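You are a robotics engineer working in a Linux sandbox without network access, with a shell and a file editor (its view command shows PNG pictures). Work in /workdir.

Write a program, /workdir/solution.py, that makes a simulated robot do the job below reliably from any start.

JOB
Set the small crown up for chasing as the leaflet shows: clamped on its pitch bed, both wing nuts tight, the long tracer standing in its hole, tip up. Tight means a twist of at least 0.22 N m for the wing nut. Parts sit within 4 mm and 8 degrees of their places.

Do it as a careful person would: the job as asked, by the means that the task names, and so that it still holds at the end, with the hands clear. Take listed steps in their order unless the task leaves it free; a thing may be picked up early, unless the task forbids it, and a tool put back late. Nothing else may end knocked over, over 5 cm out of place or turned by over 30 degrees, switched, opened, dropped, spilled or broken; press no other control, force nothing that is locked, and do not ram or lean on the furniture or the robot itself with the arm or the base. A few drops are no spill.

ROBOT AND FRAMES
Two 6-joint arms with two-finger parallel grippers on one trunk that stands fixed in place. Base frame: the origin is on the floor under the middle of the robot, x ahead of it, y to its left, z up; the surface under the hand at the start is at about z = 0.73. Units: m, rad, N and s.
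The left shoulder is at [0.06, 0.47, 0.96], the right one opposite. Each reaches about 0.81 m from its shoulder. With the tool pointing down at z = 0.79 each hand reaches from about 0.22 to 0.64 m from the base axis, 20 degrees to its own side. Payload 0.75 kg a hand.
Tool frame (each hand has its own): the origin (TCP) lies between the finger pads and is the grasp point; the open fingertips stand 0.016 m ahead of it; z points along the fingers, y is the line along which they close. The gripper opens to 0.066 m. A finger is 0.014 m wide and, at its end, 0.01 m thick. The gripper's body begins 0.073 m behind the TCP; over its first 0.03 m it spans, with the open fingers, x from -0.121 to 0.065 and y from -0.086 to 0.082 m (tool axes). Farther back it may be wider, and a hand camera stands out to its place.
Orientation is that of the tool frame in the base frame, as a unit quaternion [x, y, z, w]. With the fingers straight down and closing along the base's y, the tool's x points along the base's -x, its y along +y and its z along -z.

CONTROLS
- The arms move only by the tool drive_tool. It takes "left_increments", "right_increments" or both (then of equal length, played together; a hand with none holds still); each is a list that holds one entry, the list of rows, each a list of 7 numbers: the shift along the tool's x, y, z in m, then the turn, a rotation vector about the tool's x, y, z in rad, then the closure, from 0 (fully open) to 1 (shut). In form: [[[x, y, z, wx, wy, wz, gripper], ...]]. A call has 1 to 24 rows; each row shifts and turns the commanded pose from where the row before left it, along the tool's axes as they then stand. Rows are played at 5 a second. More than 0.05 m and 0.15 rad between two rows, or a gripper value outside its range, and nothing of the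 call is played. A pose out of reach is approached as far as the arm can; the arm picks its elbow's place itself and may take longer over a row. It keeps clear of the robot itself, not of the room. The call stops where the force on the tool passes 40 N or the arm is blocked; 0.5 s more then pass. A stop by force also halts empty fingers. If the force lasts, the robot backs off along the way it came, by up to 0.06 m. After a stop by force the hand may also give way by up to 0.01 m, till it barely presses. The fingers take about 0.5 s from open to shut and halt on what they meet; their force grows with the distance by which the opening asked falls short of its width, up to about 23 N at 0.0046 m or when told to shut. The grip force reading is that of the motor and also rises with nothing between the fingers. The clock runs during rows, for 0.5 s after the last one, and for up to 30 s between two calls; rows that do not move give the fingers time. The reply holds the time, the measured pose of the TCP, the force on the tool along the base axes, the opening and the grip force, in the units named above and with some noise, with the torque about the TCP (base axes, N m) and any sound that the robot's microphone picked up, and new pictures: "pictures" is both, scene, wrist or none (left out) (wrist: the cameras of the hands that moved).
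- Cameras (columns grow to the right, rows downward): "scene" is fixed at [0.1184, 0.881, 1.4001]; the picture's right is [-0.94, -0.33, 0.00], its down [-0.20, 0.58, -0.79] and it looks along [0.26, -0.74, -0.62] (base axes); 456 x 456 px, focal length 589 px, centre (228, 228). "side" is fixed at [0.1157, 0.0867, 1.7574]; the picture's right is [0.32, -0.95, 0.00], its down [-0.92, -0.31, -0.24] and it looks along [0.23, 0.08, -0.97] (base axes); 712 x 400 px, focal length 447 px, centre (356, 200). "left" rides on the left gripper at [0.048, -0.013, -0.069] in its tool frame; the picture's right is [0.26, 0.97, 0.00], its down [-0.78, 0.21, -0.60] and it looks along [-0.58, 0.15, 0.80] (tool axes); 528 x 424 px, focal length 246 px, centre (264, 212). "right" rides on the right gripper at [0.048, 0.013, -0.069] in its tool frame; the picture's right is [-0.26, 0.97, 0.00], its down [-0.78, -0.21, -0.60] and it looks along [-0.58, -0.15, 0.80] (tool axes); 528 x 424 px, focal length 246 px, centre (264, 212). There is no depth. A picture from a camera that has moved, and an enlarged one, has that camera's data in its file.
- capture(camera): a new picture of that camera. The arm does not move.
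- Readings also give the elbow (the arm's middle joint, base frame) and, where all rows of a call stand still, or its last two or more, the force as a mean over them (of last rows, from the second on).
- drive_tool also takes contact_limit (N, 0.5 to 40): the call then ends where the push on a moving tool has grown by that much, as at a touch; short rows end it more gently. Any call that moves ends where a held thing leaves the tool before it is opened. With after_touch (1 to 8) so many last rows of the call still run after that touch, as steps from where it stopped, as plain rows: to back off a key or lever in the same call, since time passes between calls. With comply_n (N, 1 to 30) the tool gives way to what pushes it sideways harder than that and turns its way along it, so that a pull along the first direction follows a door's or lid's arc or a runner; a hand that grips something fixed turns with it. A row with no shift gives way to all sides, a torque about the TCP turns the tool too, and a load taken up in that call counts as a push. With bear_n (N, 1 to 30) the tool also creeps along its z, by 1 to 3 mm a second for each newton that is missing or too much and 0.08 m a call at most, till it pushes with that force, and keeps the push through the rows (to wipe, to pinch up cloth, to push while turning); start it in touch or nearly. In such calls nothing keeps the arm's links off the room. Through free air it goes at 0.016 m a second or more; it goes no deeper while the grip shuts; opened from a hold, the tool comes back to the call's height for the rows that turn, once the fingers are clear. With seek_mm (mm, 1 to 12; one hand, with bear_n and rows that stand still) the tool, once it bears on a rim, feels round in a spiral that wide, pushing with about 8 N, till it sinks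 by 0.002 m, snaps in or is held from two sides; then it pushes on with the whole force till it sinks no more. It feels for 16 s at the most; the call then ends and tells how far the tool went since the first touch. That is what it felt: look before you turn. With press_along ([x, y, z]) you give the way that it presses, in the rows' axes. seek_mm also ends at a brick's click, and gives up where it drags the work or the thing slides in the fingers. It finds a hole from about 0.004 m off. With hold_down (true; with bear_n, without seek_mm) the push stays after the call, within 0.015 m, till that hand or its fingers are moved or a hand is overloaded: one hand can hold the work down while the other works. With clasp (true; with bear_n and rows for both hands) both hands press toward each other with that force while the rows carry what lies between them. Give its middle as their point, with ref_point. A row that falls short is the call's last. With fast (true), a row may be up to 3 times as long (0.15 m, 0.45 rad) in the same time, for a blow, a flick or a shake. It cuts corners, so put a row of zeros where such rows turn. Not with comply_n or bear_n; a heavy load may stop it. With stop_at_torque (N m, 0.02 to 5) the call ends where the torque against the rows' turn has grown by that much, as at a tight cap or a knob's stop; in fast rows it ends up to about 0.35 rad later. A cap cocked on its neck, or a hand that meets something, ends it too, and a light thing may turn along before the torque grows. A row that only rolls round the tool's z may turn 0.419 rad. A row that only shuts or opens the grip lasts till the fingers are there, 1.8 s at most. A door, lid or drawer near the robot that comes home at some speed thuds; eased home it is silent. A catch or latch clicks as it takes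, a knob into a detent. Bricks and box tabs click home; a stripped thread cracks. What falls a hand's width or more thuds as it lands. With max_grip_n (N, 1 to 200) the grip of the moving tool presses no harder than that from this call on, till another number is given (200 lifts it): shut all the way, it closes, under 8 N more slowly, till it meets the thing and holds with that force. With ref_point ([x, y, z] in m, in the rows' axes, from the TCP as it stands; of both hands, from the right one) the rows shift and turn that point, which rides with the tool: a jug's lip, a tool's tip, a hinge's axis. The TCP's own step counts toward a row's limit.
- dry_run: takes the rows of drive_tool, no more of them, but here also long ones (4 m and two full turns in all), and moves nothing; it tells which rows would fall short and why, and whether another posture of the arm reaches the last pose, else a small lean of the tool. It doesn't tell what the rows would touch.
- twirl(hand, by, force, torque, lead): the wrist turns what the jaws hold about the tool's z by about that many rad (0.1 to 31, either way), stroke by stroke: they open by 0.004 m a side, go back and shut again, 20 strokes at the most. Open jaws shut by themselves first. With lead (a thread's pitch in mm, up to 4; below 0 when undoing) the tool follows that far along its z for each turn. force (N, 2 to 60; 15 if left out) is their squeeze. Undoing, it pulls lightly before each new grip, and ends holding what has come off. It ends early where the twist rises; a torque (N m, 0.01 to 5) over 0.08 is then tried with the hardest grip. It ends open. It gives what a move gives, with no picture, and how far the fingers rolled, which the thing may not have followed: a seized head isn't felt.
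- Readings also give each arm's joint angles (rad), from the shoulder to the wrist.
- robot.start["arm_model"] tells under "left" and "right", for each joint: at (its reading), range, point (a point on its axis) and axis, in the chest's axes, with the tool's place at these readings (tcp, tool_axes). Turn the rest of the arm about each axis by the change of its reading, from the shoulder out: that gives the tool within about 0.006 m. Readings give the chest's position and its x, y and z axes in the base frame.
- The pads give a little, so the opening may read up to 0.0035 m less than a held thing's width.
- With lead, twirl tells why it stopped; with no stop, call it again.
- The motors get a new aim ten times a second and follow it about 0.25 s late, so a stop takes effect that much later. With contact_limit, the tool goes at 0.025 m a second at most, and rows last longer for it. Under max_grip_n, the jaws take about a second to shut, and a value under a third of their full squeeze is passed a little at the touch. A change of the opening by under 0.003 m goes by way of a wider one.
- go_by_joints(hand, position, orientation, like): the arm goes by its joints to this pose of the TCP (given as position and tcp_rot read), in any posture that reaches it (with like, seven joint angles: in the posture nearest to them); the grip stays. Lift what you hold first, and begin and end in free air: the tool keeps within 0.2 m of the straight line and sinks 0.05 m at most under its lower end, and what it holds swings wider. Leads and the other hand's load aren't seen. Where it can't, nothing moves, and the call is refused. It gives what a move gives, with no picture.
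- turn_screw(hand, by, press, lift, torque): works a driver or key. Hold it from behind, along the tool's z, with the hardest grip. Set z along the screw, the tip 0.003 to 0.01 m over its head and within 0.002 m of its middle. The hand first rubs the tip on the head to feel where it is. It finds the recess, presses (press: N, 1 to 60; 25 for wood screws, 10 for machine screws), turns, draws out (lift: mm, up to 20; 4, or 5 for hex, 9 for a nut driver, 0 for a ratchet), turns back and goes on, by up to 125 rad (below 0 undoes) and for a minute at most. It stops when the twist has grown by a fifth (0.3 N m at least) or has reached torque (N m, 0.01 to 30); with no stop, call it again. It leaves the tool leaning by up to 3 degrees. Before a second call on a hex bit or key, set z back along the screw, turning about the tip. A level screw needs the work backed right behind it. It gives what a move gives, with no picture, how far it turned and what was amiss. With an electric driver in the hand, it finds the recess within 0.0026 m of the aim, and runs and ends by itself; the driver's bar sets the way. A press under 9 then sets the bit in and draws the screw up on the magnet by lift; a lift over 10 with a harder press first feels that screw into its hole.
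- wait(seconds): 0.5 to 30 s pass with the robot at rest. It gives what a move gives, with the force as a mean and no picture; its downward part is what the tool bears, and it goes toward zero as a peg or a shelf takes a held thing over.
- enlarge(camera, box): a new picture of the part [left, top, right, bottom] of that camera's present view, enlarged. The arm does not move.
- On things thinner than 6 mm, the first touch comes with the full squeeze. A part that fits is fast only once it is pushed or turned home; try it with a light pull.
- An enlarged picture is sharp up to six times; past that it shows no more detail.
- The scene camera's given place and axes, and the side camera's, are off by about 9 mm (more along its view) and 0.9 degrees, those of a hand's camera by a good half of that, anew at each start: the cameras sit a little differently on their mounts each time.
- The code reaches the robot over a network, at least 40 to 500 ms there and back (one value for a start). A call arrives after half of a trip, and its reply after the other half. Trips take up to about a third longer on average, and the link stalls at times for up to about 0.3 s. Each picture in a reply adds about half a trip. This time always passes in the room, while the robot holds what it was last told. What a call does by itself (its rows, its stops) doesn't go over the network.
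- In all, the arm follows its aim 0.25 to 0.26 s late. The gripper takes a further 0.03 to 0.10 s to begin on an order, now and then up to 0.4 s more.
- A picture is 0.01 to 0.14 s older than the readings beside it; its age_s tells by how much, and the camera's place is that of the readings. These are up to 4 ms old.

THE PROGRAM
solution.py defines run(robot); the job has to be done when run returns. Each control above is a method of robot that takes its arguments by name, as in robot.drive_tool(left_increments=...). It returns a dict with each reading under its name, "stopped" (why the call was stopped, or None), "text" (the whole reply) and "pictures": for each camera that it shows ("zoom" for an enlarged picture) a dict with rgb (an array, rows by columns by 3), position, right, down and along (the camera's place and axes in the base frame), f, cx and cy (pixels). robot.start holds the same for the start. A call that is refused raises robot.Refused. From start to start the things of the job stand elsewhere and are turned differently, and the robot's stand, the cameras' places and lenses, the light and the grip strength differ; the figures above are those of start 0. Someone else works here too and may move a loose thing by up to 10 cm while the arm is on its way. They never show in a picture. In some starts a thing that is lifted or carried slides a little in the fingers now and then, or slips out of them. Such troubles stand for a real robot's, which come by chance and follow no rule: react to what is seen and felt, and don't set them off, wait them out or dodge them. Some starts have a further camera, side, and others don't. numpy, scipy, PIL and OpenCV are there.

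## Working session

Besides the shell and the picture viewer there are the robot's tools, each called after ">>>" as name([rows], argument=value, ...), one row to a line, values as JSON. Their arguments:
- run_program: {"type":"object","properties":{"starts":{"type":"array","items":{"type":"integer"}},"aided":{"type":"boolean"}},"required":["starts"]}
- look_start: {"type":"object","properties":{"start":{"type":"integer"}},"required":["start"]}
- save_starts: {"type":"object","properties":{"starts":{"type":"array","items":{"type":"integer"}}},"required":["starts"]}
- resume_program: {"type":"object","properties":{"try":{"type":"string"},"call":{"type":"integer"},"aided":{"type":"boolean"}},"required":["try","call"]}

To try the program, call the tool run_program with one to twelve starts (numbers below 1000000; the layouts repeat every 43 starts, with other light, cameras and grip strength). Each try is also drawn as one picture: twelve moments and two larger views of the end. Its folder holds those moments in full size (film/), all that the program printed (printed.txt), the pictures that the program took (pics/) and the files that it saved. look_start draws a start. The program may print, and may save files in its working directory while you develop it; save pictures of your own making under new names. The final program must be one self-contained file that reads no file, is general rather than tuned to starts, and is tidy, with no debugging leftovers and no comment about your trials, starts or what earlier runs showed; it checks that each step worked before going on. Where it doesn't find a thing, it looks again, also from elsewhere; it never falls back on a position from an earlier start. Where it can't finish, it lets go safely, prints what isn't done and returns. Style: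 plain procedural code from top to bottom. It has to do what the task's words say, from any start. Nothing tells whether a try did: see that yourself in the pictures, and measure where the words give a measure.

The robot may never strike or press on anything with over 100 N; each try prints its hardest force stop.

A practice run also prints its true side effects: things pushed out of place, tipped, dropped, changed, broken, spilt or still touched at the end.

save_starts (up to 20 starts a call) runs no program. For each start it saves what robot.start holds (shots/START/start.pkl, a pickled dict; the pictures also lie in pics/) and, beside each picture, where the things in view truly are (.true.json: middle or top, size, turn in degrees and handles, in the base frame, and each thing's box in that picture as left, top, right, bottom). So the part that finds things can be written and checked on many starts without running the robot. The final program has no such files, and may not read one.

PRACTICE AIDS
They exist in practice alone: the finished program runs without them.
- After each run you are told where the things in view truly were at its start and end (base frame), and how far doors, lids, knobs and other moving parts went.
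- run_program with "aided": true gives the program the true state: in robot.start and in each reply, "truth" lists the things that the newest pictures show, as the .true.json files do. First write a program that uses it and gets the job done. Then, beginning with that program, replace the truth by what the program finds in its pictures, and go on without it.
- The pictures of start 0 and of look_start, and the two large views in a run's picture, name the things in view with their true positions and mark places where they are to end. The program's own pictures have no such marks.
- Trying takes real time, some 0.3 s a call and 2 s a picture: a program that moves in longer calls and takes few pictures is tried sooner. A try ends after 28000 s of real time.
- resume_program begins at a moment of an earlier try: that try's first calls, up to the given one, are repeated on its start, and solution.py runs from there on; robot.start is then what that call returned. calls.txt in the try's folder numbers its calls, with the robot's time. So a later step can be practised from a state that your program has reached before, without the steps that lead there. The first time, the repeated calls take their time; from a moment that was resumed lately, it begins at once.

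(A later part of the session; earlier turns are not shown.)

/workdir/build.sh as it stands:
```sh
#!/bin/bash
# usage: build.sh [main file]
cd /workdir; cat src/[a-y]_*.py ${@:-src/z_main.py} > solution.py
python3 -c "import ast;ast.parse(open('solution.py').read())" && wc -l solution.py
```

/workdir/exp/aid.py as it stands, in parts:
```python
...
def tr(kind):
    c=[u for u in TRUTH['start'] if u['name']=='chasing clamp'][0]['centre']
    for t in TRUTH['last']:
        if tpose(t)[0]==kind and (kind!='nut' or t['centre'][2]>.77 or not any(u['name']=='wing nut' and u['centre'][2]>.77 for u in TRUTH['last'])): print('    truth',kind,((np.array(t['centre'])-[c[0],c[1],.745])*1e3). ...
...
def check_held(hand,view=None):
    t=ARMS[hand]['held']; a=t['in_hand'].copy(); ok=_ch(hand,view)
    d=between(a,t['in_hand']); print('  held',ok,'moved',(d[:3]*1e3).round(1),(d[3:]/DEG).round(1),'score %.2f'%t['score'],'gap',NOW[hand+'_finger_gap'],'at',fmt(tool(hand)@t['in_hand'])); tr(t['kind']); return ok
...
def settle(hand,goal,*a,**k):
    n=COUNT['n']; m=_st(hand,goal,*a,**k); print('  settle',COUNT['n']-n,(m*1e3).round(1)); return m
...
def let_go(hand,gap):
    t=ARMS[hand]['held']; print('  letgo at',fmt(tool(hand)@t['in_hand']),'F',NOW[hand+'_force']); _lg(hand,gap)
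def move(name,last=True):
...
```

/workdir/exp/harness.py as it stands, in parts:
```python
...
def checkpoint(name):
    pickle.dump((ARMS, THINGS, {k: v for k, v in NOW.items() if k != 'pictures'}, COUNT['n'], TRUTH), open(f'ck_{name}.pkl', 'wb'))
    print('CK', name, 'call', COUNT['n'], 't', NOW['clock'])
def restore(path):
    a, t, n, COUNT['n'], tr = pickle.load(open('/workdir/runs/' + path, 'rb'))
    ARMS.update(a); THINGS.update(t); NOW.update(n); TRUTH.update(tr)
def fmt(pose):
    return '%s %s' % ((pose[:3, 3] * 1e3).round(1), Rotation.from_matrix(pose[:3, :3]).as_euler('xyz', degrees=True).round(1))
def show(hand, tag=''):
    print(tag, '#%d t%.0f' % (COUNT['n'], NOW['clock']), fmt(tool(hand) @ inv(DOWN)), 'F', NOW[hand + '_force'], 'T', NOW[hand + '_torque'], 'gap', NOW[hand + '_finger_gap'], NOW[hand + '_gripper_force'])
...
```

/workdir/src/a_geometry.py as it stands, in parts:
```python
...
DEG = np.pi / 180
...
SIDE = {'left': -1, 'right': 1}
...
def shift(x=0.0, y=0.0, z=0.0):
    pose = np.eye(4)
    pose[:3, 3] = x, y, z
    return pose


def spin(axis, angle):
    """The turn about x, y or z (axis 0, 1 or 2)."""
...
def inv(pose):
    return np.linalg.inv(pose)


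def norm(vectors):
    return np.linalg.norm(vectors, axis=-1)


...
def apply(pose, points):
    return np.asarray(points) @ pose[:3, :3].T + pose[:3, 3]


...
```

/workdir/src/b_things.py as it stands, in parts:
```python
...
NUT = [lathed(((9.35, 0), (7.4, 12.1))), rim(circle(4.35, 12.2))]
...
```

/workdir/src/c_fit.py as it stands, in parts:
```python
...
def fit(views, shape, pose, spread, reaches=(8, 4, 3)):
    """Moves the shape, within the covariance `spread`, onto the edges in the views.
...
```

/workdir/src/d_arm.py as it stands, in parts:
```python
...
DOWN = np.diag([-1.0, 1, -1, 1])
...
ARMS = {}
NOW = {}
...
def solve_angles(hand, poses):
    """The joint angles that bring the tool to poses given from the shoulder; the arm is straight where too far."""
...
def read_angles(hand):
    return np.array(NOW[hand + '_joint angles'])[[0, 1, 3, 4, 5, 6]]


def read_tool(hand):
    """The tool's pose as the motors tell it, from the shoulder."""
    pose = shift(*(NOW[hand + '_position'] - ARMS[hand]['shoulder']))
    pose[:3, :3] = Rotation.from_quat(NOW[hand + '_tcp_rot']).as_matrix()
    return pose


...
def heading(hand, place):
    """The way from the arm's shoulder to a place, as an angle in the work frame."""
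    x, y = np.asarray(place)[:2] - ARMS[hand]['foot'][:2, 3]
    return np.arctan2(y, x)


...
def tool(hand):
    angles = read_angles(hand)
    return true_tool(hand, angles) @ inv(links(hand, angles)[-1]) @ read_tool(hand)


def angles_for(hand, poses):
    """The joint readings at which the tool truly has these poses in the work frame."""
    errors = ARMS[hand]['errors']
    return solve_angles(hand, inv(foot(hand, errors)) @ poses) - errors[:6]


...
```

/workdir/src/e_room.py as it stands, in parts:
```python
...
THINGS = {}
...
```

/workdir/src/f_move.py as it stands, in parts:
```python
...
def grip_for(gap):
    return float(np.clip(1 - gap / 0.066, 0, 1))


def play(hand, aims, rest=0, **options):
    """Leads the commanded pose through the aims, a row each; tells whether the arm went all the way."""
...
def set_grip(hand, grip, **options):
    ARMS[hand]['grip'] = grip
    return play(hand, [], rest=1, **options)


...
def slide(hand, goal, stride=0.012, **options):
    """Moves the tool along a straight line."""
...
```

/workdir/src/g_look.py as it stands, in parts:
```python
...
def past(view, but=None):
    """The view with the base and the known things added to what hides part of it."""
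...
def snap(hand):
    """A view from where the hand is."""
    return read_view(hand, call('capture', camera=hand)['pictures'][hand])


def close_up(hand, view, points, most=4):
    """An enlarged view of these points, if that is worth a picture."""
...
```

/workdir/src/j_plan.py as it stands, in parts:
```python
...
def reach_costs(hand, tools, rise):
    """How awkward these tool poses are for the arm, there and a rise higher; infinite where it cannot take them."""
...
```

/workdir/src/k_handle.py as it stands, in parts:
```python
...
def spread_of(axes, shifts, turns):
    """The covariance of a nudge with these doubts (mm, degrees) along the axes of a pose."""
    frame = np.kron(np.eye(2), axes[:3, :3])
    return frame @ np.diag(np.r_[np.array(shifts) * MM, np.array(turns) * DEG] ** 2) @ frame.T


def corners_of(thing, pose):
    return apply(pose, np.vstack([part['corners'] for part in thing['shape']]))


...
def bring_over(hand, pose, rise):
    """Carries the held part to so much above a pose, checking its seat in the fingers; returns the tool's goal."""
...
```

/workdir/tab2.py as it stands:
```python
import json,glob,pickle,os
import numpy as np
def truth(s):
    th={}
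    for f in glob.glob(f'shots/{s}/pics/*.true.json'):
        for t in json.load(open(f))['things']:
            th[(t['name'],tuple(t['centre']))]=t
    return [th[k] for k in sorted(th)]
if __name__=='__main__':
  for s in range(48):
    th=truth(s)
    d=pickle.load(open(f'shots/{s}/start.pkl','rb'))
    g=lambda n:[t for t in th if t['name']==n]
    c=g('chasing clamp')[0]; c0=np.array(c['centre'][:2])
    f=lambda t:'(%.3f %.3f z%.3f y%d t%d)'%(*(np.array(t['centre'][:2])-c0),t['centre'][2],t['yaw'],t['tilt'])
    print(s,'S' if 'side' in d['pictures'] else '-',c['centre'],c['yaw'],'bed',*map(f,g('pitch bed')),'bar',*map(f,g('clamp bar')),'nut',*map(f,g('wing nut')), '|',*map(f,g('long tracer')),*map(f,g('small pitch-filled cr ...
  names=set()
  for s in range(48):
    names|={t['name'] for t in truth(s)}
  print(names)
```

```bash
cd /workdir; cat src/j_plan.py src/k_handle.py; cat exp/harness.py exp/aid.py
```

```text
# ---------------------------------------------------------------- planning grasps and places in between

HOVER = 0.045


def open_gap(grasp, letting_go=False):
    return min(grasp['width'] + (0.006 if letting_go else 0.02), 0.066)


def reach_costs(hand, tools, rise):
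    """How awkward these tool poses are for the arm, there and a rise higher; infinite where it cannot take them."""
    angles = [angles_for(hand, shift(z=height) @ tools) for height in (0, rise)]
    lean = np.arccos(np.clip(-tools[..., 2, 2], -1, 1))
    margin = np.minimum(*(np.minimum(at - LOWEST, HIGHEST - at) for at in angles))
    cost = (lean / 0.7) ** 2 + (np.clip(1 - margin / (0.2, 0.2, 0.35, 0.2, 0.3, 0.3), 0, None) ** 2).sum(-1)
    return np.where((margin > 0.03).all(-1) & (lean < 62 * DEG), cost, np.inf)


def room_cost(grasp, pose, parts, letting_go):
    """How cramped the open hand is at a grasp of a part in this pose; infinite where it would touch something."""
    at = pose @ grasp['tool']
    points = hand_skin(open_gap(grasp, letting_go))
    tips = points[:, 2] > 0.005
    points = apply(at, points)
    below = min(clearance(points[tips] + (0, 0, rise), parts) - (rise > 0) * 0.002 for rise in (0, 0.006))
    around = min(clearance(points[~tips] + (0, 0, rise), parts) for rise in (0, 0.015, 0.03))
    if below < 0.0003 or around < 0.003:
        return np.inf
    return max(1 - below / 0.003, 0) ** 2 + 2 * max(1 - around / 0.012, 0) ** 2


def resting_places(thing):
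    """Poses in which the part could be put down, on the board or on the base, clear of everything else."""
    spots = [(x, y, 0) for x in np.arange(-0.12, 0.19, 0.03) for y in np.arange(-0.33, 0.34, 0.03)]
    spots += [(x, y, 0.0316) for x in (-0.06, -0.03, 0, 0.03, 0.06) for y in (-0.055, -0.07, -0.085, -0.1)
              if np.hypot(x, y + 0.085) > 0.025]
    corners = np.array(oblong(*((-half, half) for half in thing['footprint']), 0))
    points = shape_skin(thing['shape'])
    parts = obstacles(thing)
    around = {z: [part for part in parts if part[2][2] > z + 0.002] for z in (0, 0.0316)}
    places = []
    for spot in spots:
        low, high = ((-0.077, -0.115), (0.077, -0.037)) if spot[2] else ((-0.135, -0.355), (0.205, 0.355))
        for place in turns(shift(*spot), 12):
            under = apply(place, corners)[:, :2]
            if (under > low).all() and (under < high).all():
                places += [place @ rest for rest in thing['rests'][:1 + (thing['pose'][2, 2] < 0.5)]
                           if clearance(apply(place @ rest, points), around[spot[2]], 0.013) > 0.012]
    return places


def cheapest_way(costs, goals):
    """The cheapest chain of (pose, hand and grasp, next pose) from pose 0 to one of the poses 1 to `goals`."""
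    to_go = np.full(len(costs), np.inf)
    to_go[1:goals + 1] = 0
    stages = []
    for _ in range(3 if len(costs) > goals + 1 else 1):
        setting = costs + to_go[:, None]
        target = setting.argmin(0)
        taking = costs + setting.min(0) + 2
        stages.append((taking.argmin(1), target))
        to_go = taking.min(1)
        to_go[1:goals + 1] = 0
    way, at = [], 0
    for grasp, target in reversed(stages):
        if at == 0 or at > goals:
            way.append((at, grasp[at], target[grasp[at]]))
            at = way[-1][2]
    return to_go[0], way


def plan(thing, goals, hands=HANDS, shunned=()):
    """The hand, the grasp and the pose for the part's next move toward one of the goals, and whether that is a goal."""
    grasps, parts = thing['grasps'], obstacles(thing)
    tools = np.array([grasp['tool'] for grasp in grasps])
    own = np.tile([grasp['cost'] for grasp in grasps], 2) / 2
    best, floors = None, {}
    for staged in (False, True):
        poses = np.array([thing['pose'], *goals, *(resting_places(thing) if staged else [])])
        costs = own + np.hstack([reach_costs(hand, poses[:, None] @ tools, HOVER) for hand in HANDS])
        for k, hand in enumerate(HANDS):
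            if hand not in hands:
                costs[1:len(goals) + 1, k * len(grasps):(k + 1) * len(grasps)] = np.inf
        for place, pose in enumerate(poses[1 + len(goals):], 1 + len(goals)):
            key = tuple(pose[2].round(4))
            if key not in floors:
                floor = 0.0316 * (apply(pose, shape_skin(thing['shape']))[:, 2].min() > 0.02)
                lows = [apply(pose @ at, FINGER_SKIN)[:, 2].min() - floor for at in tools]
                lows = np.minimum(lows, [apply(pose @ at, BODY_SKIN)[:, 2].min() - 0.02 for at in tools])
                floors[key] = np.tile(np.where(lows > 0.0003, 0, np.inf), 2)
            costs[place] += floors[key]
        for hand, grasp in shunned:
            costs[0, HANDS.index(hand) * len(grasps) + grasp] += 1.5
        rooms = {}
        for _ in range(1500):
            cost, way = cheapest_way(costs, len(goals))
            new = {(pose, k % len(grasps)) for start, k, end in way for pose in (start, end)} - set(rooms)
            if not new or cost == np.inf:
                break
            for pose, k in new:
                rooms[pose, k] = room_cost(grasps[k], poses[pose], parts, 0 < pose <= len(goals))
                costs[pose, k::len(grasps)] += rooms[pose, k]
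        if cost < np.inf and not new:
            _, k, end = way[0]
            best = dict(hand=HANDS[k // len(grasps)], grasp=k % len(grasps), pose=poses[end], last=end <= len(goals),
                        cost=cost)
            if cost < 4.3:
                break
    return best


# ---------------------------------------------------------------- picking up and putting down

def spread_of(axes, shifts, turns):
    """The covariance of a nudge with these doubts (mm, degrees) along the axes of a pose."""
    frame = np.kron(np.eye(2), axes[:3, :3])
    return frame @ np.diag(np.r_[np.array(shifts) * MM, np.array(turns) * DEG] ** 2) @ frame.T


def corners_of(thing, pose):
    return apply(pose, np.vstack([part['corners'] for part in thing['shape']]))


def check_held(hand, view=None):
    """Finds anew how the held part sits in the fingers; tells whether it is still there."""
    thing = ARMS[hand]['held']
    view = view or snap(hand)
    if NOW[hand + '_finger_gap'] < 0.5 * thing['width']:
        return False
    pose = view['tool'] @ thing['in_hand']
    spread = spread_of(view['tool'], (2, 0.6, 2), (2, 5, 2))
    pose, score, _ = fit([past(view, thing)], thing['shape'], pose, spread, (12, 6, 3))
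    near = close_up(hand, view, corners_of(thing, pose))
    pose, score, _ = fit([past(near, thing)], thing['shape'], pose, spread, (8, 4, 3))
    thing['in_hand'] = inv(near['tool']) @ pose
    thing['score'] = score
    return True


def take(hand, thing, grasp):
    """Picks the part up; tells whether it is in the hand."""
    arm = ARMS[hand]
    park(OTHER[hand])
    arm['grip'] = grip_for(open_gap(grasp))
    if not travel(hand, shift(z=HOVER) @ thing['pose'] @ grasp['tool']):
        return False
    view = snap(hand)
    spread = spread_of(np.eye(4), (4, 4, 0.8), (1, 1, 5))
    pose, score, _ = fit([past(view, thing)], thing['shape'], thing['pose'], spread, (16, 8, 4, 3))
    near = close_up(hand, view, corners_of(thing, pose))
    pose, thing['score'], _ = fit([past(near, thing)], thing['shape'], pose, spread, (8, 4, 3))
    thing['pose'] = pose
    goal = pose @ grasp['tool']
    settle(hand, shift(z=0.03) @ goal, 0.002, 3, PINCH)
    slide(hand, shift(z=0.004) @ goal, 0.008, rest=1)
    settle(hand, goal, 0.0012, 6, PINCH)
    set_grip(hand, 1.0)
    thing.update(in_hand=inv(tool(hand)) @ pose, pose=None, width=grasp['width'])
    thing['in_hand'][1, 3] = inv(grasp['tool'])[1, 3]
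    arm['held'] = thing
    slide(hand, shift(z=HOVER) @ goal, 0.008, rest=1)
    return check_held(hand)


def let_go(hand, gap):
    arm = ARMS[hand]
    thing, arm['held'] = arm['held'], None
    thing['pose'] = tool(hand) @ thing['in_hand']
    set_grip(hand, grip_for(gap))


def bring_over(hand, pose, rise):
    """Carries the held part to so much above a pose, checking its seat in the fingers; returns the tool's goal."""
    thing = ARMS[hand]['held']
    if not travel(hand, shift(z=HOVER) @ pose @ inv(thing['in_hand'])):
        return None
    view = snap(hand)
    sight_base(hand, view)
    if not check_held(hand, view):
        return None
    goal = pose @ inv(thing['in_hand'])
    slide(hand, shift(z=rise + 0.004) @ goal, 0.008, rest=1)
    return goal


def put(hand, pose, rise):
    thing = ARMS[hand]['held']
    goal = bring_over(hand, pose, rise)
    if goal is None:
        return False
    point = thing['in_hand'][:3, 3]
    settle(hand, shift(z=rise) @ goal, 0.0008, 8, point)
    slide(hand, shift(z=-0.002) @ goal, 0.003, rest=2, learn=False)
    let_go(hand, min(thing['width'] + 0.006, 0.066))
    slide(hand, shift(z=HOVER) @ goal, 0.01, rest=1)
    return True


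# ================= dev harness
import pickle, time, os, traceback, warnings
warnings.simplefilter('ignore')
np.set_printoptions(precision=2, suppress=True, linewidth=200)
LOG = []; COUNT = {'n': 0}; VIEWS = []; TRUTH = {}
_call = call
def call(control, **a):
    r = _call(control, **a); COUNT['n'] += 1
    LOG.append((control, a, {k: v for k, v in r.items() if k != 'pictures'}))
    if r.get('stopped'): print('  [%d %s] STOP' % (COUNT['n'], control), r['stopped'])
    if r.get('truth'): TRUTH['last'] = r['truth']
    return r
_read_view = read_view
def read_view(hand, picture):
    v = _read_view(hand, picture)
    VIEWS.append(dict(hand=hand, n=COUNT['n'], rgb=picture['rgb'], f=picture['f'], cx=picture['cx'], cy=picture['cy'], shot=v['shot'], gap=NOW[hand + '_finger_gap'], errors=ARMS[hand]['errors'].copy(), foot=ARMS[hand]['foot'].copy(), board=v['board'], mount=ARMS[hand]['mount'],
        things={k: (None if t['pose'] is None else t['pose'].copy()) for k, t in THINGS.items()}, truth=TRUTH.get('last'),
        held=None if ARMS[hand]['held'] is None else (ARMS[hand]['held']['name'], ARMS[hand]['held']['in_hand'].copy())))
    return v
def checkpoint(name):
    pickle.dump((ARMS, THINGS, {k: v for k, v in NOW.items() if k != 'pictures'}, COUNT['n'], TRUTH), open(f'ck_{name}.pkl', 'wb'))
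    print('CK', name, 'call', COUNT['n'], 't', NOW['clock'])
def restore(path):
    a, t, n, COUNT['n'], tr = pickle.load(open('/workdir/runs/' + path, 'rb'))
    ARMS.update(a); THINGS.update(t); NOW.update(n); TRUTH.update(tr)
def fmt(pose):
    return '%s %s' % ((pose[:3, 3] * 1e3).round(1), Rotation.from_matrix(pose[:3, :3]).as_euler('xyz', degrees=True).round(1))
def show(hand, tag=''):
    print(tag, '#%d t%.0f' % (COUNT['n'], NOW['clock']), fmt(tool(hand) @ inv(DOWN)), 'F', NOW[hand + '_force'], 'T', NOW[hand + '_torque'], 'gap', NOW[hand + '_finger_gap'], NOW[hand + '_gripper_force'])
def run(robot):
    ROBOT['robot'] = robot
    if robot.start.get('truth'): TRUTH['start'] = TRUTH['last'] = robot.start['truth']
    try:
        main(robot)
    except Exception:
        print(traceback.format_exc())
    pickle.dump((LOG, VIEWS), open('log.pkl', 'wb'))
def tpose(t):
    c=[u for u in TRUTH['start'] if u['name']=='chasing clamp'][0]['centre']
    A=shift(*(np.array(t['centre'])-[c[0],c[1],.745])); y=t.get('yaw',0)*DEG
    if t['name']=='pitch bed': return 'bed',A@spin(2,y+90*DEG)@shift(z=-.015)
    if t['name']=='clamp bar': return 'bar',A@spin(2,y+90*DEG)@shift(z=-.004)
    if t['name']=='wing nut': return 'nut',A@spin(2,y)@spin(0,t.get('tilt',0)*DEG)@shift(z=-.011)
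    if t['name']=='long tracer': return 'tracer',A@LYING
    if t['name'].startswith('small pitch'): return 'crown',A@spin(2,90*DEG)@LYING
    return None,None
def seed_things():
    n=0
    for t in TRUTH['start']:
        k,p=tpose(t)
        if k=='nut': n+=1; new_thing('nut%d'%n,k)['pose']=p
        elif k: new_thing(k,k)['pose']=p
def tr(kind):
    c=[u for u in TRUTH['start'] if u['name']=='chasing clamp'][0]['centre']
    for t in TRUTH['last']:
        if tpose(t)[0]==kind and (kind!='nut' or t['centre'][2]>.77 or not any(u['name']=='wing nut' and u['centre'][2]>.77 for u in TRUTH['last'])): print('    truth',kind,((np.array(t['centre'])-[c[0],c[1],.745])*1e3).round(),'yaw',t.get('yaw'),'tilt',t.get('tilt'))
GOALS=dict(bed=[shift(0,.0245,.0237)],crown=[shift(0,.0198,.0702)@spin(2,90*DEG)@LYING],bar=turns(shift(0,.046,.103),2),nut1=turns(shift(.068,.046,.1225),24),nut2=turns(shift(-.068,.046,.1225),24),tracer=turns(shift(0,-.085,.059),4))
_ch=check_held
def check_held(hand,view=None):
    t=ARMS[hand]['held']; a=t['in_hand'].copy(); ok=_ch(hand,view)
    d=between(a,t['in_hand']); print('  held',ok,'moved',(d[:3]*1e3).round(1),(d[3:]/DEG).round(1),'score %.2f'%t['score'],'gap',NOW[hand+'_finger_gap'],'at',fmt(tool(hand)@t['in_hand'])); tr(t['kind']); return ok
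_st=settle
def settle(hand,goal,*a,**k):
    n=COUNT['n']; m=_st(hand,goal,*a,**k); print('  settle',COUNT['n']-n,(m*1e3).round(1)); return m
_sb=sight_base
def sight_base(hand,view):
    c=view['camera'].copy(); ok=_sb(hand,view)
    if ARMS[hand]['held'] is not None: print('  sight',hand,ok,(between(c,view['camera'])*1e3).round(1))
    return ok
_lg=let_go
def let_go(hand,gap):
    t=ARMS[hand]['held']; print('  letgo at',fmt(tool(hand)@t['in_hand']),'F',NOW[hand+'_force']); _lg(hand,gap)
def move(name,last=True):
    t=THINGS[name]
    for k in range(3):
        p=plan(t,GOALS[name]); print(name,p and (p['hand'],p['grasp'],fmt(p['pose']),p['last']))
        h=p['hand']
        if not take(h,t,t['grasps'][p['grasp']]): print('take failed'); return None
        if p['last'] and not last: return p
        if not put(h,p['pose'],t['rise'] if p['last'] else .004): print('put failed'); return None
        t['pose']=p['pose']
        snap(h); tr(t['kind'])
        if p['last']: return p
```

```bash
cd /workdir; cat dev.py; cat an19.py an25.py; cat exp/e9.py; python3 tab2.py | cut -c1-220
```

```text
import glob,os,pickle,sys
for f in sorted(glob.glob('/workdir/src/[a-y]_*.py')): exec(compile(open(f).read(),f,'exec'))
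from mont import mont
from plot import plot
import devlib as dl
from vis0 import pics
np.set_printoptions(precision=3,suppress=True,linewidth=200)
def overlay(view,items,scale=1,cols=((0,255,0),(255,0,255),(0,255,255),(255,255,0),(255,0,0))):
    im=cv2.resize(np.clip(view['rgb'],0,255).astype(np.uint8),None,fx=scale,fy=scale,interpolation=cv2.INTER_CUBIC)
    for k,(shape,pose) in enumerate(items):
        px=edge_points(view,shape,pose,3/scale)[0]
        for u,v in np.round((px+.5)*scale-.5).astype(int): im[v,u]=cols[k%len(cols)]
    return im
def offline_calib(s,n=None):
    """calibrate ARMS from cams.pkl sightings of start s"""
    out=pickle.load(open('cams.pkl','rb'))[s]
    st=pickle.load(open(f'shots/{s}/start.pkl','rb')); set_up_arms(st); B=out[0]['B']
    for h in HANDS:
        ARMS[h]['foot']=inv(B)@ARMS[h]['foot']
        for o in [o for o in out if o['h']==h and o['sc']>.68 and o['n']>200][:n]:
            C=shift(*-ARMS[h]['shoulder'])@B@o['C0']
            w=np.linalg.inv(np.linalg.inv(o['info'])+WOBBLE)
            ARMS[h]['sightings'].append(((o['q'],inv(links(h,o['q'])[-1])@C),o['C'],w))
        learn_errors(h); learn_errors(h)
def offview(p):
    h=p['cam']; NOW.update(p['r']); q=read_angles(h)
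    return make_view(p,true_camera(h,(q,inv(links(h,q)[-1])@read_camera(h,p)),ARMS[h]['errors']))
import fit0
def sheet(p,C,O,U,V,ur,vr,res=.0002,grid=.01,gam=.6): return fit0.sheet(p,C,O,U,V,ur,vr,res,grid,gam)
def offview(p):
    h=p['cam']; NOW.update(p['r']); q=read_angles(h)
    v=make_view(p,true_camera(h,(q,inv(links(h,q)[-1])@read_camera(h,p)),ARMS[h]['errors']))
    v['hiding']=fingers_at(v['camera']@inv(mount(h)),NOW[h+'_finger_gap']); return v
def true_poses(s,th=None):
    from tab2 import truth
    c=[t for t in truth(s) if t['name']=='chasing clamp'][0]['centre']; out=[]
    for t in th or truth(s):
        A=shift(*(np.array(t['centre'])-[c[0],c[1],.745])); y=t.get('yaw',0)*DEG
        if t['name']=='pitch bed': out.append(('bed',A@spin(2,y+90*DEG)@shift(z=-.015)))
        if t['name']=='clamp bar': out.append(('bar',A@spin(2,y+90*DEG)@shift(z=-.0045)))
        if t['name']=='wing nut': out.append(('nut',A@spin(2,y)@shift(z=-.011)))
        if t['name']=='long tracer': out.append(('tracer',A@spin(1,90*DEG)))
        if t['name'].startswith('small pitch'): out.append(('crown',A@spin(2,y)@spin(0,-90*DEG)))
    return out
SHAPES=dict(bed=BED,bar=BAR,nut=NUT,tracer=TRACER,crown=CROWN)
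def crop(v,shape,pose,size=300,pad=1.15,gam=.7,extra=[]):
    px=project(v,apply(pose,np.vstack([p['corners'] for p in shape]))); c=(px.min(0)+px.max(0))/2; k=size/((px.max(0)-px.min(0)).max()*pad)
    M=np.array([[k,0,size/2-k*c[0]],[0,k,size/2-k*c[1]]])
    w=dict(v,rgb=255*(np.clip(cv2.warpAffine(v['rgb'],M,(size,size),flags=cv2.INTER_CUBIC),0,255)/255)**gam,f=v['f']*k,centre=v['centre']*k+M[:,2])
    return overlay(w,[(shape,pose)]+extra)
def load(run): return pickle.load(open(f'/workdir/runs/{run}/log.pkl','rb'))
def revive(V,late=None):
    """view from a harness record; late = record whose calibration is used"""
    h=V['hand']; C=late or V
    ARMS.setdefault(h,dict(held=None)).update(errors=C['errors'],foot=C['foot'],mount=V['mount'],board=V['board'],held=None); ARMS.setdefault(OTHER[h],dict(held=None))
    NOW[h+'_finger_gap']=V['gap']; v=make_view(V,None); v['shot']=V['shot']; aim_view(h,v); v['board']=V['board']; return v
def rect(v,frame,xs,ys,res=.00025,gam=.6,grid_=.01):
    P=apply(frame,grid(xs,ys,0,res)); im=255*(np.clip(sample(v['rgb'],project(v,P)),0,255)/255)**gam
    im=np.ascontiguousarray(im.astype(np.uint8))
    if grid_:
        for x in np.arange(np.ceil(xs[0]/grid_),xs[1]/grid_):
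            for y in np.arange(np.ceil(ys[0]/grid_),ys[1]/grid_):
                cv2.circle(im,(int(round((y*grid_-ys[0])/res)),int(round((x*grid_-xs[0])/res))),2 if x==0 or y==0 else 1,(0,255,0) if x==0 or y==0 else (255,255,0),-1)
    return im
from dev import *
from tab2 import truth
import time
def fake(s):
    st=pickle.load(open(f'shots/{s}/start.pkl','rb')); set_up_arms(st); THINGS.clear()
    c=[t for t in truth(s) if t['name']=='chasing clamp'][0]['centre']
    for h in HANDS: ARMS[h]['foot']=shift(-c[0],-c[1],-.745)@ARMS[h]['foot']
    n=0
    for t in truth(s):
        A=shift(*(np.array(t['centre'])-[c[0],c[1],.745])); y=t.get('yaw',0)*DEG
        if t['name']=='pitch bed': new_thing('bed','bed')['pose']=A@spin(2,y+90*DEG)@shift(z=-.015)
        if t['name']=='clamp bar': new_thing('bar','bar')['pose']=A@spin(2,y+90*DEG)@shift(z=-.004)
        if t['name']=='wing nut':
            n+=1; new_thing('nut%d'%n,'nut')['pose']=A@spin(2,y)@spin(0,t.get('tilt',0)*DEG)@shift(z=-.011)
        if t['name']=='long tracer': new_thing('tracer','tracer')['pose']=A@LYING
        if t['name'].startswith('small pitch'): new_thing('crown','crown')['pose']=A@spin(2,90*DEG)@LYING
    return c
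GOALS=dict(bed=[shift(0,.0245,.0237)],crown=[shift(0,.0198,.0702)@spin(2,90*DEG)@LYING],bar=turns(shift(0,.046,.103),2),nut1=turns(shift(.068,.046,.1225),24),nut2=turns(shift(-.068,.046,.1225),24),tracer=turns(shift(0,-.085,.059),4))
if __name__=='__main__':
  for s in map(int,sys.argv[1:]):
    c=fake(s); print(s,c[:2])
    for n,g in GOALS.items():
        t=THINGS[n]; txt=''; t0=time.time()
        for k in range(4):
            p=plan(t,g)
            if p is None: txt+=' NONE'; t['pose']=g[0]; break
            G=t['grasps'][p['grasp']]
            lean=lambda P:round(np.arccos(np.clip(-(P@G['tool'])[2,2],-1,1))/DEG)
            txt+=' | %s w%d l%d>%d c%.1f'%(p['hand'][0],G['width']*1e3,lean(t['pose']),lean(p['pose']),p['cost'])
            t['pose']=p['pose']
            if p['last']: break
            txt+=' @%s'%(p['pose'][:3,3]*1e3).round().astype(int).tolist()
        print('  ',n,txt,'%.1fs'%(time.time()-t0))
from dev import *
L,V=load(sys.argv[1]); sel=eval(sys.argv[2])
ims=[]
for k in sel:
    v=V[k]; w=revive(v); ims.append(overlay(w,w['hiding'] if len(sys.argv)>3 else []))
mont(ims,4,'pics/m.png',.7,labels=[V[k]['n'] for k in sel])
def main(robot):
    restore('014_start42/ck_over.pkl')
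    t=THINGS['nut1']; h='right'
    P=tool(h)@t['in_hand']; yaw=np.arctan2(P[1,0],P[0,0])
    G=lambda x,y,z,a=0:shift(-.068+x,.046+y,z)@spin(2,yaw-a)@inv(t['in_hand'])
    def sh(tag): print(tag,((tool(h)@t['in_hand'])[:3,3]*1e3-[-68,46,0]).round(1),NOW[h+'_force'],NOW[h+'_finger_gap'])
    for x,y in ((.005,0),(0,.004),(-.003,0),(0,-.002),(0,0)):
        slide(h,G(x,y,.132),.003,rest=1,learn=False); sh('up'); 
        if (x,y)!=(.005,0): check_held(h)
        _st(h,G(x,y,.128),.0008,6,t['in_hand'][:3,3]); sh('set')
        slide(h,G(x,y,.121),.002,rest=2,learn=False); sh('down'); check_held(h)
0 S [0.367, 0.202, 0.807] -90.0 bed (0.156 0.039 z0.760 y-58 t0) bar (0.129 -0.197 z0.756 y-126 t13) nut (-0.039 -0.233 z0.756 y-20 t0) (0.218 -0.299 z0.756 y4 t0) | (0.133 -0.285 z0.764 y-90 t90) (-0.040 0.245 z0.780 y0
1 S [0.367, 0.102, 0.807] -90.0 bed (0.183 0.102 z0.760 y110 t0) bar (-0.022 -0.242 z0.752 y46 t0) nut (-0.055 -0.152 z0.756 y-2 t0) (0.190 -0.124 z0.756 y-36 t0) | (0.133 -0.285 z0.764 y-90 t90) (-0.040 0.245 z0.780 y0 
2 S [0.367, 0.002, 0.807] -90.0 bed (0.098 0.327 z0.760 y17 t0) bar (0.159 -0.067 z0.752 y-16 t0) nut (-0.044 -0.295 z0.756 y126 t0) (0.043 -0.282 z0.756 y30 t0) | (0.133 -0.285 z0.764 y-90 t90) (-0.040 0.245 z0.780 y0 t
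3 S [0.417, 0.052, 0.807] -90.0 bed (0.081 0.184 z0.760 y175 t0) bar (0.020 -0.190 z0.761 y-90 t0) nut (-0.061 -0.322 z0.756 y34 t0) (0.204 -0.155 z0.756 y-128 t0) | (0.133 -0.285 z0.764 y-90 t90) (-0.040 0.245 z0.780 y0
4 S [0.367, 0.002, 0.807] -90.0 bed (0.043 0.302 z0.760 y-83 t0) bar (-0.024 -0.297 z0.752 y-126 t0) nut (0.114 -0.347 z0.756 y71 t0) (0.130 -0.187 z0.756 y99 t0) | (0.133 -0.285 z0.764 y-90 t90) (-0.040 0.245 z0.780 y0 
5 S [0.417, 0.002, 0.807] -90.0 bed (0.134 0.226 z0.760 y-116 t0) bar (0.020 -0.190 z0.761 y-90 t0) nut (0.055 -0.242 z0.756 y-99 t0) (0.146 -0.069 z0.756 y132 t0) | (0.133 -0.285 z0.764 y-90 t90) (-0.040 0.245 z0.780 y0
6 S [0.417, 0.052, 0.807] -90.0 bed (0.083 0.297 z0.760 y-144 t0) bar (0.057 -0.326 z0.752 y-83 t0) nut (0.055 -0.240 z0.756 y-98 t0) (0.181 -0.047 z0.756 y-15 t0) | (0.133 -0.285 z0.764 y-90 t90) (-0.040 0.245 z0.780 y0
7 S [0.367, 0.002, 0.807] -90.0 bed (0.168 0.312 z0.760 y-34 t0) bar (0.186 -0.072 z0.752 y172 t0) nut (0.002 -0.281 z0.756 y92 t0) (0.126 -0.238 z0.756 y145 t0) | (0.133 -0.285 z0.764 y-90 t90) (-0.040 0.245 z0.780 y0 t
8 S [0.417, 0.002, 0.807] -90.0 bed (0.125 0.265 z0.760 y137 t0) bar (0.020 -0.190 z0.761 y-90 t0) nut (0.072 -0.236 z0.756 y-144 t0) (0.125 -0.341 z0.756 y46 t0) | (0.133 -0.285 z0.764 y-90 t90) (-0.040 0.245 z0.780 y0 
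9 S [0.417, -0.048, 0.807] -90.0 bed (0.109 0.196 z0.760 y165 t0) bar (0.155 -0.132 z0.752 y153 t0) nut (-0.116 -0.316 z0.756 y7 t0) (-0.097 -0.206 z0.756 y-23 t0) | (0.133 -0.285 z0.764 y-90 t90) (-0.040 0.245 z0.780 y0
10 S [0.367, 0.002, 0.807] -90.0 bed (0.177 0.279 z0.760 y-81 t0) bar (0.145 -0.210 z0.752 y-56 t0) nut (0.112 -0.361 z0.756 y-7 t0) (0.151 -0.059 z0.756 y171 t0) | (0.133 -0.285 z0.764 y-90 t90) (-0.040 0.245 z0.780 y0 
11 S [0.417, 0.052, 0.807] -90.0 bed (0.125 0.309 z0.760 y-153 t0) bar (0.020 -0.190 z0.761 y-90 t0) nut (-0.074 -0.354 z0.756 y-54 t0) (-0.023 -0.300 z0.756 y141 t0) | (0.133 -0.285 z0.764 y-90 t90) (-0.040 0.245 z0.780
12 S [0.417, 0.052, 0.807] -90.0 bed (0.095 0.221 z0.760 y14 t0) bar (-0.016 -0.239 z0.752 y-90 t0) nut (-0.124 -0.187 z0.756 y100 t0) (0.207 -0.183 z0.756 y-7 t0) | (0.133 -0.285 z0.764 y-90 t90) (-0.040 0.245 z0.780 y0
13 S [0.417, 0.002, 0.807] -90.0 bed (0.044 0.222 z0.760 y-99 t0) bar (0.136 -0.140 z0.752 y-7 t0) nut (-0.041 -0.149 z0.756 y9 t0) (0.192 -0.149 z0.756 y89 t0) | (0.133 -0.285 z0.764 y-90 t90) (-0.040 0.245 z0.780 y0 t9
14 S [0.367, 0.202, 0.807] -90.0 bed (0.166 -0.044 z0.760 y-95 t0) bar (0.043 -0.228 z0.756 y-94 t13) nut (-0.073 -0.254 z0.756 y-105 t0) (-0.044 -0.381 z0.741 y26 t0) | (0.133 -0.285 z0.764 y-90 t90) (-0.040 0.245 z0.78
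15 S [0.417, -0.048, 0.807] -90.0 bed (0.045 0.198 z0.760 y-86 t0) bar (0.137 -0.108 z0.752 y-168 t0) nut (-0.023 -0.244 z0.756 y132 t0) (0.043 -0.254 z0.756 y16 t0) | (0.133 -0.285 z0.764 y-90 t90) (-0.040 0.245 z0.780 
16 S [0.467, 0.102, 0.807] -90.0 bed (0.165 0.280 z0.760 y123 t0) bar (0.020 -0.190 z0.761 y-90 t0) nut (0.017 -0.300 z0.756 y-110 t0) (0.089 -0.355 z0.756 y-90 t0) | (0.133 -0.285 z0.764 y-90 t90) (-0.040 0.245 z0.780 y
17 S [0.367, 0.002, 0.807] -90.0 bed (0.169 0.259 z0.760 y130 t0) bar (0.110 -0.357 z0.752 y-89 t0) nut (-0.055 -0.225 z0.756 y-131 t0) (0.185 -0.109 z0.756 y130 t0) | (0.133 -0.285 z0.764 y-90 t90) (-0.040 0.245 z0.780 
18 S [0.417, -0.048, 0.807] -90.0 bed (0.096 0.195 z0.760 y97 t0) bar (0.104 -0.209 z0.752 y125 t0) nut (-0.053 -0.247 z0.756 y152 t0) (-0.031 -0.399 z0.738 y-3 t98) | (0.133 -0.285 z0.764 y-90 t90) (-0.040 0.245 z0.780 
19 S [0.367, 0.002, 0.807] -90.0 bed (0.155 0.244 z0.760 y41 t0) bar (0.000 -0.265 z0.756 y141 t11) nut (0.006 -0.389 z0.738 y35 t98) (0.139 -0.161 z0.756 y81 t0) | (0.133 -0.285 z0.764 y-90 t90) (-0.040 0.245 z0.780 y0 
20 S [0.467, 0.102, 0.807] -90.0 bed (0.114 0.310 z0.760 y108 t0) bar (-0.011 -0.350 z0.752 y93 t0) nut (-0.110 -0.225 z0.756 y169 t0) (0.142 -0.324 z0.756 y-1 t0) | (0.133 -0.285 z0.764 y-90 t90) (-0.040 0.245 z0.780 y0
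21 S [0.367, 0.002, 0.807] -90.0 bed (0.060 0.262 z0.760 y111 t0) bar (0.040 -0.234 z0.752 y-87 t0) nut (0.124 -0.066 z0.756 y172 t0) (0.162 -0.119 z0.756 y-113 t0) | (0.133 -0.285 z0.764 y-90 t90) (-0.040 0.245 z0.780 y
22 S [0.417, 0.052, 0.807] -90.0 bed (0.136 0.183 z0.760 y90 t0) bar (-0.041 -0.342 z0.752 y91 t0) nut (-0.007 -0.153 z0.756 y-165 t0) (0.127 -0.332 z0.756 y-50 t0) | (0.133 -0.285 z0.764 y-90 t90) (-0.040 0.245 z0.780 y
23 S [0.367, -0.098, 0.807] -90.0 bed (0.080 0.223 z0.760 y-38 t0) bar (-0.005 -0.351 z0.752 y-97 t0) nut (0.015 -0.147 z0.756 y176 t0) (0.215 -0.285 z0.756 y-101 t0) | (0.133 -0.285 z0.764 y-90 t90) (-0.040 0.245 z0.780
24 S [0.467, 0.102, 0.807] -90.0 bed (0.142 0.184 z0.760 y164 t0) bar (0.028 -0.239 z0.752 y-80 t0) nut (-0.071 -0.310 z0.756 y26 t0) (0.185 -0.343 z0.756 y-40 t0) | (0.133 -0.285 z0.764 y-90 t90) (-0.040 0.245 z0.780 y0
25 S [0.417, -0.048, 0.807] -90.0 bed (0.118 0.286 z0.760 y-151 t0) bar (0.128 -0.113 z0.752 y1 t0) nut (-0.104 -0.171 z0.756 y-90 t0) (-0.038 -0.398 z0.738 y-3 t98) | (0.133 -0.285 z0.764 y-90 t90) (-0.040 0.245 z0.780 
26 S [0.367, 0.002, 0.807] -90.0 bed (0.081 0.236 z0.760 y21 t0) bar (0.162 -0.095 z0.752 y30 t0) nut (-0.091 -0.298 z0.756 y175 t0) (0.048 -0.244 z0.756 y-62 t0) | (0.133 -0.285 z0.764 y-90 t90) (-0.040 0.245 z0.780 y0 
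27 S [0.367, 0.002, 0.807] -90.0 bed (0.064 0.235 z0.760 y178 t0) bar (-0.025 -0.261 z0.752 y57 t0) nut (0.131 -0.115 z0.756 y-74 t0) (0.172 -0.249 z0.756 y176 t0) | (0.133 -0.285 z0.764 y-90 t90) (-0.040 0.245 z0.780 y0
28 S [0.367, 0.002, 0.807] -90.0 bed (0.124 0.312 z0.760 y-124 t0) bar (0.130 -0.233 z0.752 y101 t0) nut (-0.032 -0.154 z0.756 y168 t0) (0.046 -0.304 z0.756 y-14 t0) | (0.133 -0.285 z0.764 y-90 t90) (-0.040 0.245 z0.780 
29 S [0.367, 0.052, 0.807] -90.0 bed (0.104 0.318 z0.760 y-165 t0) bar (0.020 -0.190 z0.761 y-90 t0) nut (-0.086 -0.317 z0.756 y-171 t0) (0.090 -0.250 z0.756 y-27 t0) | (0.133 -0.285 z0.764 y-90 t90) (-0.040 0.245 z0.780
30 S [0.417, -0.048, 0.807] -90.0 bed (0.061 0.351 z0.760 y-89 t0) bar (0.020 -0.190 z0.761 y-90 t0) nut (-0.120 -0.226 z0.756 y-34 t0) (-0.095 -0.284 z0.756 y-61 t0) | (0.133 -0.285 z0.764 y-90 t90) (-0.040 0.245 z0.780
31 S [0.417, 0.102, 0.807] -90.0 bed (0.180 0.248 z0.760 y94 t0) bar (-0.011 -0.250 z0.752 y98 t0) nut (-0.130 -0.142 z0.756 y-91 t0) (-0.024 -0.334 z0.756 y144 t0) | (0.133 -0.285 z0.764 y-90 t90) (-0.040 0.245 z0.780 y
32 S [0.417, -0.048, 0.807] -90.0 bed (0.129 0.228 z0.760 y-36 t0) bar (0.129 -0.244 z0.752 y-98 t0) nut (-0.047 -0.322 z0.756 y-56 t0) (0.147 -0.093 z0.756 y-57 t0) | (0.133 -0.285 z0.764 y-90 t90) (-0.040 0.245 z0.780 
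33 S [0.367, -0.048, 0.807] -90.0 bed (0.160 0.101 z0.760 y136 t0) bar (0.155 -0.121 z0.752 y23 t0) nut (0.032 -0.213 z0.756 y81 t0) (0.142 -0.366 z0.756 y15 t0) | (0.133 -0.285 z0.764 y-90 t90) (-0.040 0.245 z0.780 y0 t
34 S [0.367, -0.098, 0.807] -90.0 bed (0.112 0.284 z0.760 y-84 t0) bar (0.015 -0.267 z0.756 y150 t7) nut (0.104 -0.386 z0.738 y7 t98) (0.152 -0.222 z0.756 y-4 t0) | (0.133 -0.285 z0.764 y-90 t90) (-0.040 0.245 z0.780 y0 
35 S [0.417, -0.098, 0.807] -90.0 bed (0.138 0.206 z0.760 y159 t0) bar (-0.036 -0.250 z0.752 y-70 t0) nut (0.080 -0.337 z0.756 y83 t0) (0.129 -0.236 z0.756 y38 t0) | (0.133 -0.285 z0.764 y-90 t90) (-0.040 0.245 z0.780 y0
36 S [0.367, 0.002, 0.807] -90.0 bed (0.086 0.274 z0.760 y61 t0) bar (0.102 -0.180 z0.758 y79 t6) nut (0.126 -0.369 z0.756 y-112 t0) (0.135 0.017 z0.756 y156 t0) | (0.133 -0.285 z0.764 y-90 t90) (-0.040 0.245 z0.780 y0 t
37 S [0.467, 0.052, 0.807] -90.0 bed (0.135 0.310 z0.760 y34 t0) bar (-0.028 -0.268 z0.757 y-174 t5) nut (0.052 -0.270 z0.756 y-121 t0) (0.109 -0.337 z0.756 y162 t0) | (0.133 -0.285 z0.764 y-90 t90) (-0.040 0.245 z0.780 
38 S [0.367, 0.002, 0.807] -90.0 bed (0.139 0.280 z0.760 y-155 t0) bar (0.000 -0.293 z0.752 y6 t0) nut (0.097 -0.244 z0.756 y166 t0) (0.195 -0.162 z0.756 y3 t0) | (0.133 -0.285 z0.764 y-90 t90) (-0.040 0.245 z0.780 y0 t9
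39 S [0.417, -0.098, 0.807] -90.0 bed (0.088 0.324 z0.760 y-100 t0) bar (0.020 -0.190 z0.761 y-90 t0) nut (0.001 -0.349 z0.756 y-127 t0) (0.202 -0.174 z0.756 y19 t0) | (0.133 -0.285 z0.764 y-90 t90) (-0.040 0.245 z0.780 
40 S [0.417, 0.002, 0.807] -90.0 bed (0.113 0.286 z0.760 y39 t0) bar (0.020 -0.190 z0.761 y-90 t0) nut (0.152 -0.023 z0.756 y39 t0) (0.159 -0.175 z0.756 y-18 t0) | (0.133 -0.285 z0.764 y-90 t90) (-0.040 0.245 z0.780 y0 t
41 S [0.367, 0.002, 0.807] -90.0 bed (0.047 0.306 z0.760 y-107 t0) bar (0.155 -0.179 z0.752 y170 t0) nut (-0.101 -0.341 z0.756 y95 t0) (0.037 -0.318 z0.756 y6 t0) | (0.132 -0.285 z0.764 y-90 t90) (-0.040 0.245 z0.780 y0 
42 S [0.417, -0.048, 0.807] -90.0 bed (0.072 0.330 z0.760 y-31 t0) bar (0.020 -0.190 z0.761 y-90 t0) nut (0.087 -0.367 z0.756 y-112 t0) (0.196 -0.133 z0.756 y146 t0) | (0.133 -0.285 z0.764 y-90 t90) (-0.040 0.245 z0.780 
43 S [0.367, 0.202, 0.807] -90.0 bed (0.156 0.039 z0.760 y-58 t0) bar (0.129 -0.197 z0.756 y-126 t13) nut (-0.039 -0.233 z0.756 y-20 t0) (0.218 -0.299 z0.756 y4 t0) | (0.133 -0.285 z0.764 y-90 t90) (-0.040 0.245 z0.780 y
44 S [0.367, 0.102, 0.807] -90.0 bed (0.183 0.102 z0.760 y110 t0) bar (-0.022 -0.242 z0.752 y46 t0) nut (-0.055 -0.152 z0.756 y-2 t0) (0.190 -0.124 z0.756 y-36 t0) | (0.133 -0.285 z0.764 y-90 t90) (-0.040 0.245 z0.780 y0
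45 S [0.367, 0.002, 0.807] -90.0 bed (0.098 0.327 z0.760 y17 t0) bar (0.159 -0.067 z0.752 y-15 t0) nut (-0.044 -0.295 z0.756 y126 t0) (0.043 -0.282 z0.756 y30 t0) | (0.133 -0.285 z0.764 y-90 t90) (-0.040 0.245 z0.780 y0 
46 S [0.417, 0.052, 0.807] -90.0 bed (0.081 0.184 z0.760 y175 t0) bar (0.020 -0.190 z0.761 y-90 t0) nut (-0.061 -0.322 z0.756 y34 t0) (0.204 -0.155 z0.756 y-128 t0) | (0.133 -0.285 z0.764 y-90 t90) (-0.040 0.245 z0.780 y
47 S [0.367, 0.002, 0.807] -90.0 bed (0.043 0.302 z0.760 y-83 t0) bar (-0.024 -0.297 z0.752 y-126 t0) nut (0.114 -0.347 z0.756 y71 t0) (0.130 -0.187 z0.756 y99 t0) | (0.133 -0.285 z0.764 y-90 t90) (-0.040 0.245 z0.780 y0
{'long tracer', 'plate block', 'chasing clamp', 'leaflet', 'grey work board', 'pitch bed', 'red name plate', 'clamp bar', 'wing nut', 'yellow name plate', 'small pitch-filled crown', 'blue name plate'}
```

View /workdir/start0/pics/000_scene.png

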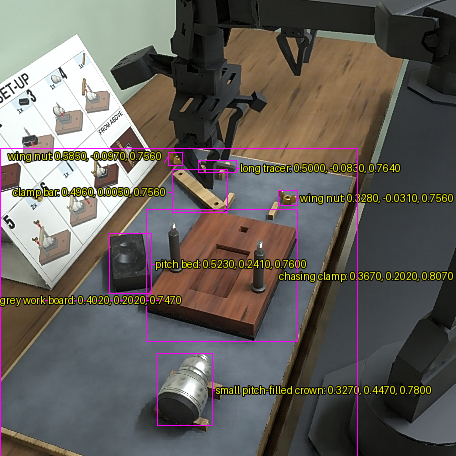

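```bash
cd /workdir; cat > exp/e10.py <<'EOF'
def held_pose(hand): return tool(hand) @ ARMS[hand]['held']['in_hand']
def start_nut(hand, pose):
    nut = ARMS[hand]['held']
    for attempt in range(6):
        goal = pose @ inv(nut['in_hand'])
        point = nut['in_hand'][:3, 3]
        settle(hand, shift(z=0.0055) @ goal, 0.0006, 8, point)
        slide(hand, shift(z=0.001) @ goal, 0.0015, rest=2, learn=False)
        print('down', fmt(held_pose(hand)), NOW[hand+'_force'], NOW[hand+'_finger_gap'])
        check_held(hand)
        miss = held_pose(hand)[:3, 3] - pose[:3, 3]
        if norm(miss[:2]) < 0.0008 and miss[2] < 0.0012:
            return True
        slide(hand, shift(z=0.007) @ goal, 0.003, rest=1)
        check_held(hand)
    return False
def roll(hand, by, step=0.41, rest=0, **options):
    count = int(np.ceil(abs(by) / step))
    return play(hand, [ARMS[hand]['aim'] @ spin(2, by * k / count) for k in range(1, count + 1)], rest=rest, **options)
def twist(hand): return float(np.array(NOW[hand + '_torque']) @ read_tool(hand)[:3, 2])
def see_nut(hand, nut, yaw=None):
    view = snap(hand)
    near = close_up(hand, view, corners_of(nut, nut['pose']))
    sp = spread_of(np.eye(4), (1, 1, 1.5), (1, 1, 12))
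    res = [fit([past(near, nut)], NUT, nut['pose'] @ spin(2, a * DEG), sp, (16, 8, 4, 3)) for a in (-30, -15, 0, 15, 30)]
    pose, sc, _ = max(res, key=lambda r: r[1])
    nut['pose'] = pose
    print('   nut', fmt(pose), 'score %.2f' % sc); tr('nut')
def yaw_of(pose): return np.arctan2(pose[1, 0], pose[0, 0])
def wrist_pose(hand, stud):
    out = heading(hand, stud)
    for lean in np.arange(0, 31, 2) * DEG:
        pose = shift(*stud[:2], 0.131) @ spin(2, out) @ spin(1, -lean) @ DOWN @ shift(z=-0.0105)
        if np.isfinite(reach_costs(hand, pose, 0.03)) and angles_for(hand, pose)[2] > 0.62:
            print('lean', lean / DEG, angles_for(hand, pose))
            return pose
def do_nut(name):
    p = move(name, last=False); h = p['hand']; nut = THINGS[name]
    pose = p['pose'].copy(); pose[2, 3] = .122
    bring_over(h, pose, .006)
    if not start_nut(h, pose): return
    let_go(h, 0.06)
    see_nut(h, nut)
    centre = wrist_pose(h, pose[:3, 3])
    # stroke start: wrist near its lower end, fingers square to the wings
    q5 = SIDE[h] * read_angles(h)[5]
    settle(h, centre @ spin(2, q5 - SIDE[h] * angles_for(h, centre)[5]), .001, 5, (0, 0, .0105))
    q5 = SIDE[h] * read_angles(h)[5]
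    d = yaw_of(tool(h)) - yaw_of(nut['pose'])
    start = (q5 + d + 2.85) % np.pi - 2.85
    if start + 225 * DEG > 2.9: print('short range', start)
    print('q5', q5, 'start', start)
    roll(h, start - q5, rest=1); show(h, 'start')
    checkpoint(name + 'on')
    for k in range(16):
        set_grip(h, grip_for(0.022))
        t0 = twist(h)
        slow = nut['pose'][2, 3] < .1162
        if slow:
            for j in range(26):
                roll(h, .15, rest=1); print('     ', j, 'q5 %.3f' % (SIDE[h] * read_angles(h)[5]), 'tw %.2f' % twist(h), NOW[h + '_force'], NOW[h + '_finger_gap'], (apply(tool(h), (0, 0, .0105)) * 1e3).round(1), NOW.get('sound', ''))
                if abs(twist(h)) > .55: break
            went = abs(twist(h)) <= .55; turned = .15 * (j + 1)
        else:
            went = roll(h, 223 * DEG, stop_at_torque=.3); turned = 223 * DEG
        print('stroke', k, went, 'tw %.2f -> %.2f' % (t0, twist(h)), NOW[h + '_force'], NOW[h + '_finger_gap'], (apply(tool(h), (0, 0, .0105)) * 1e3).round(1))
        if not went: print(NOW['text'][-600:])
        yaw = yaw_of(tool(h)) + 43 * DEG
        nut['pose'] = shift(*nut['pose'][:3, 3]) @ spin(2, yaw)
        roll(h, -.3)
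        set_grip(h, grip_for(0.06))
        roll(h, start - SIDE[h] * solve_angles(h, ARMS[h]['aim'])[5], rest=1)
        print('   expect yaw %.0f' % (yaw / DEG)); see_nut(h, nut)
        if not went: break
    slide(h, shift(z=.04) @ tool(h), rest=1)
    checkpoint(name)
def main(robot):
    restore('012_start42/ck_bar.pkl')
    do_nut('nut2')
    do_nut('nut1')
EOF
./build.sh exp/harness.py exp/aid.py exp/e10.py; ls runs/012_start42; tail -3 runs/012_start42/calls.txt; grep CK runs/012_start42/printed.txt
```

```text
1234 solution.py
calls.txt
ck_bar.pkl
ck_bed.pkl
ck_cal.pkl
ck_crown.pkl
film
film.png
log.pkl
pics
printed.txt
solution.py
120 197.9 s drive_tool
121 199.8 s drive_tool
122 200.0 s capture
CK cal call 30 t 61.1
CK bed call 70 t 124.4
CK crown call 94 t 156.9
CK bar call 122 t 199.8
```

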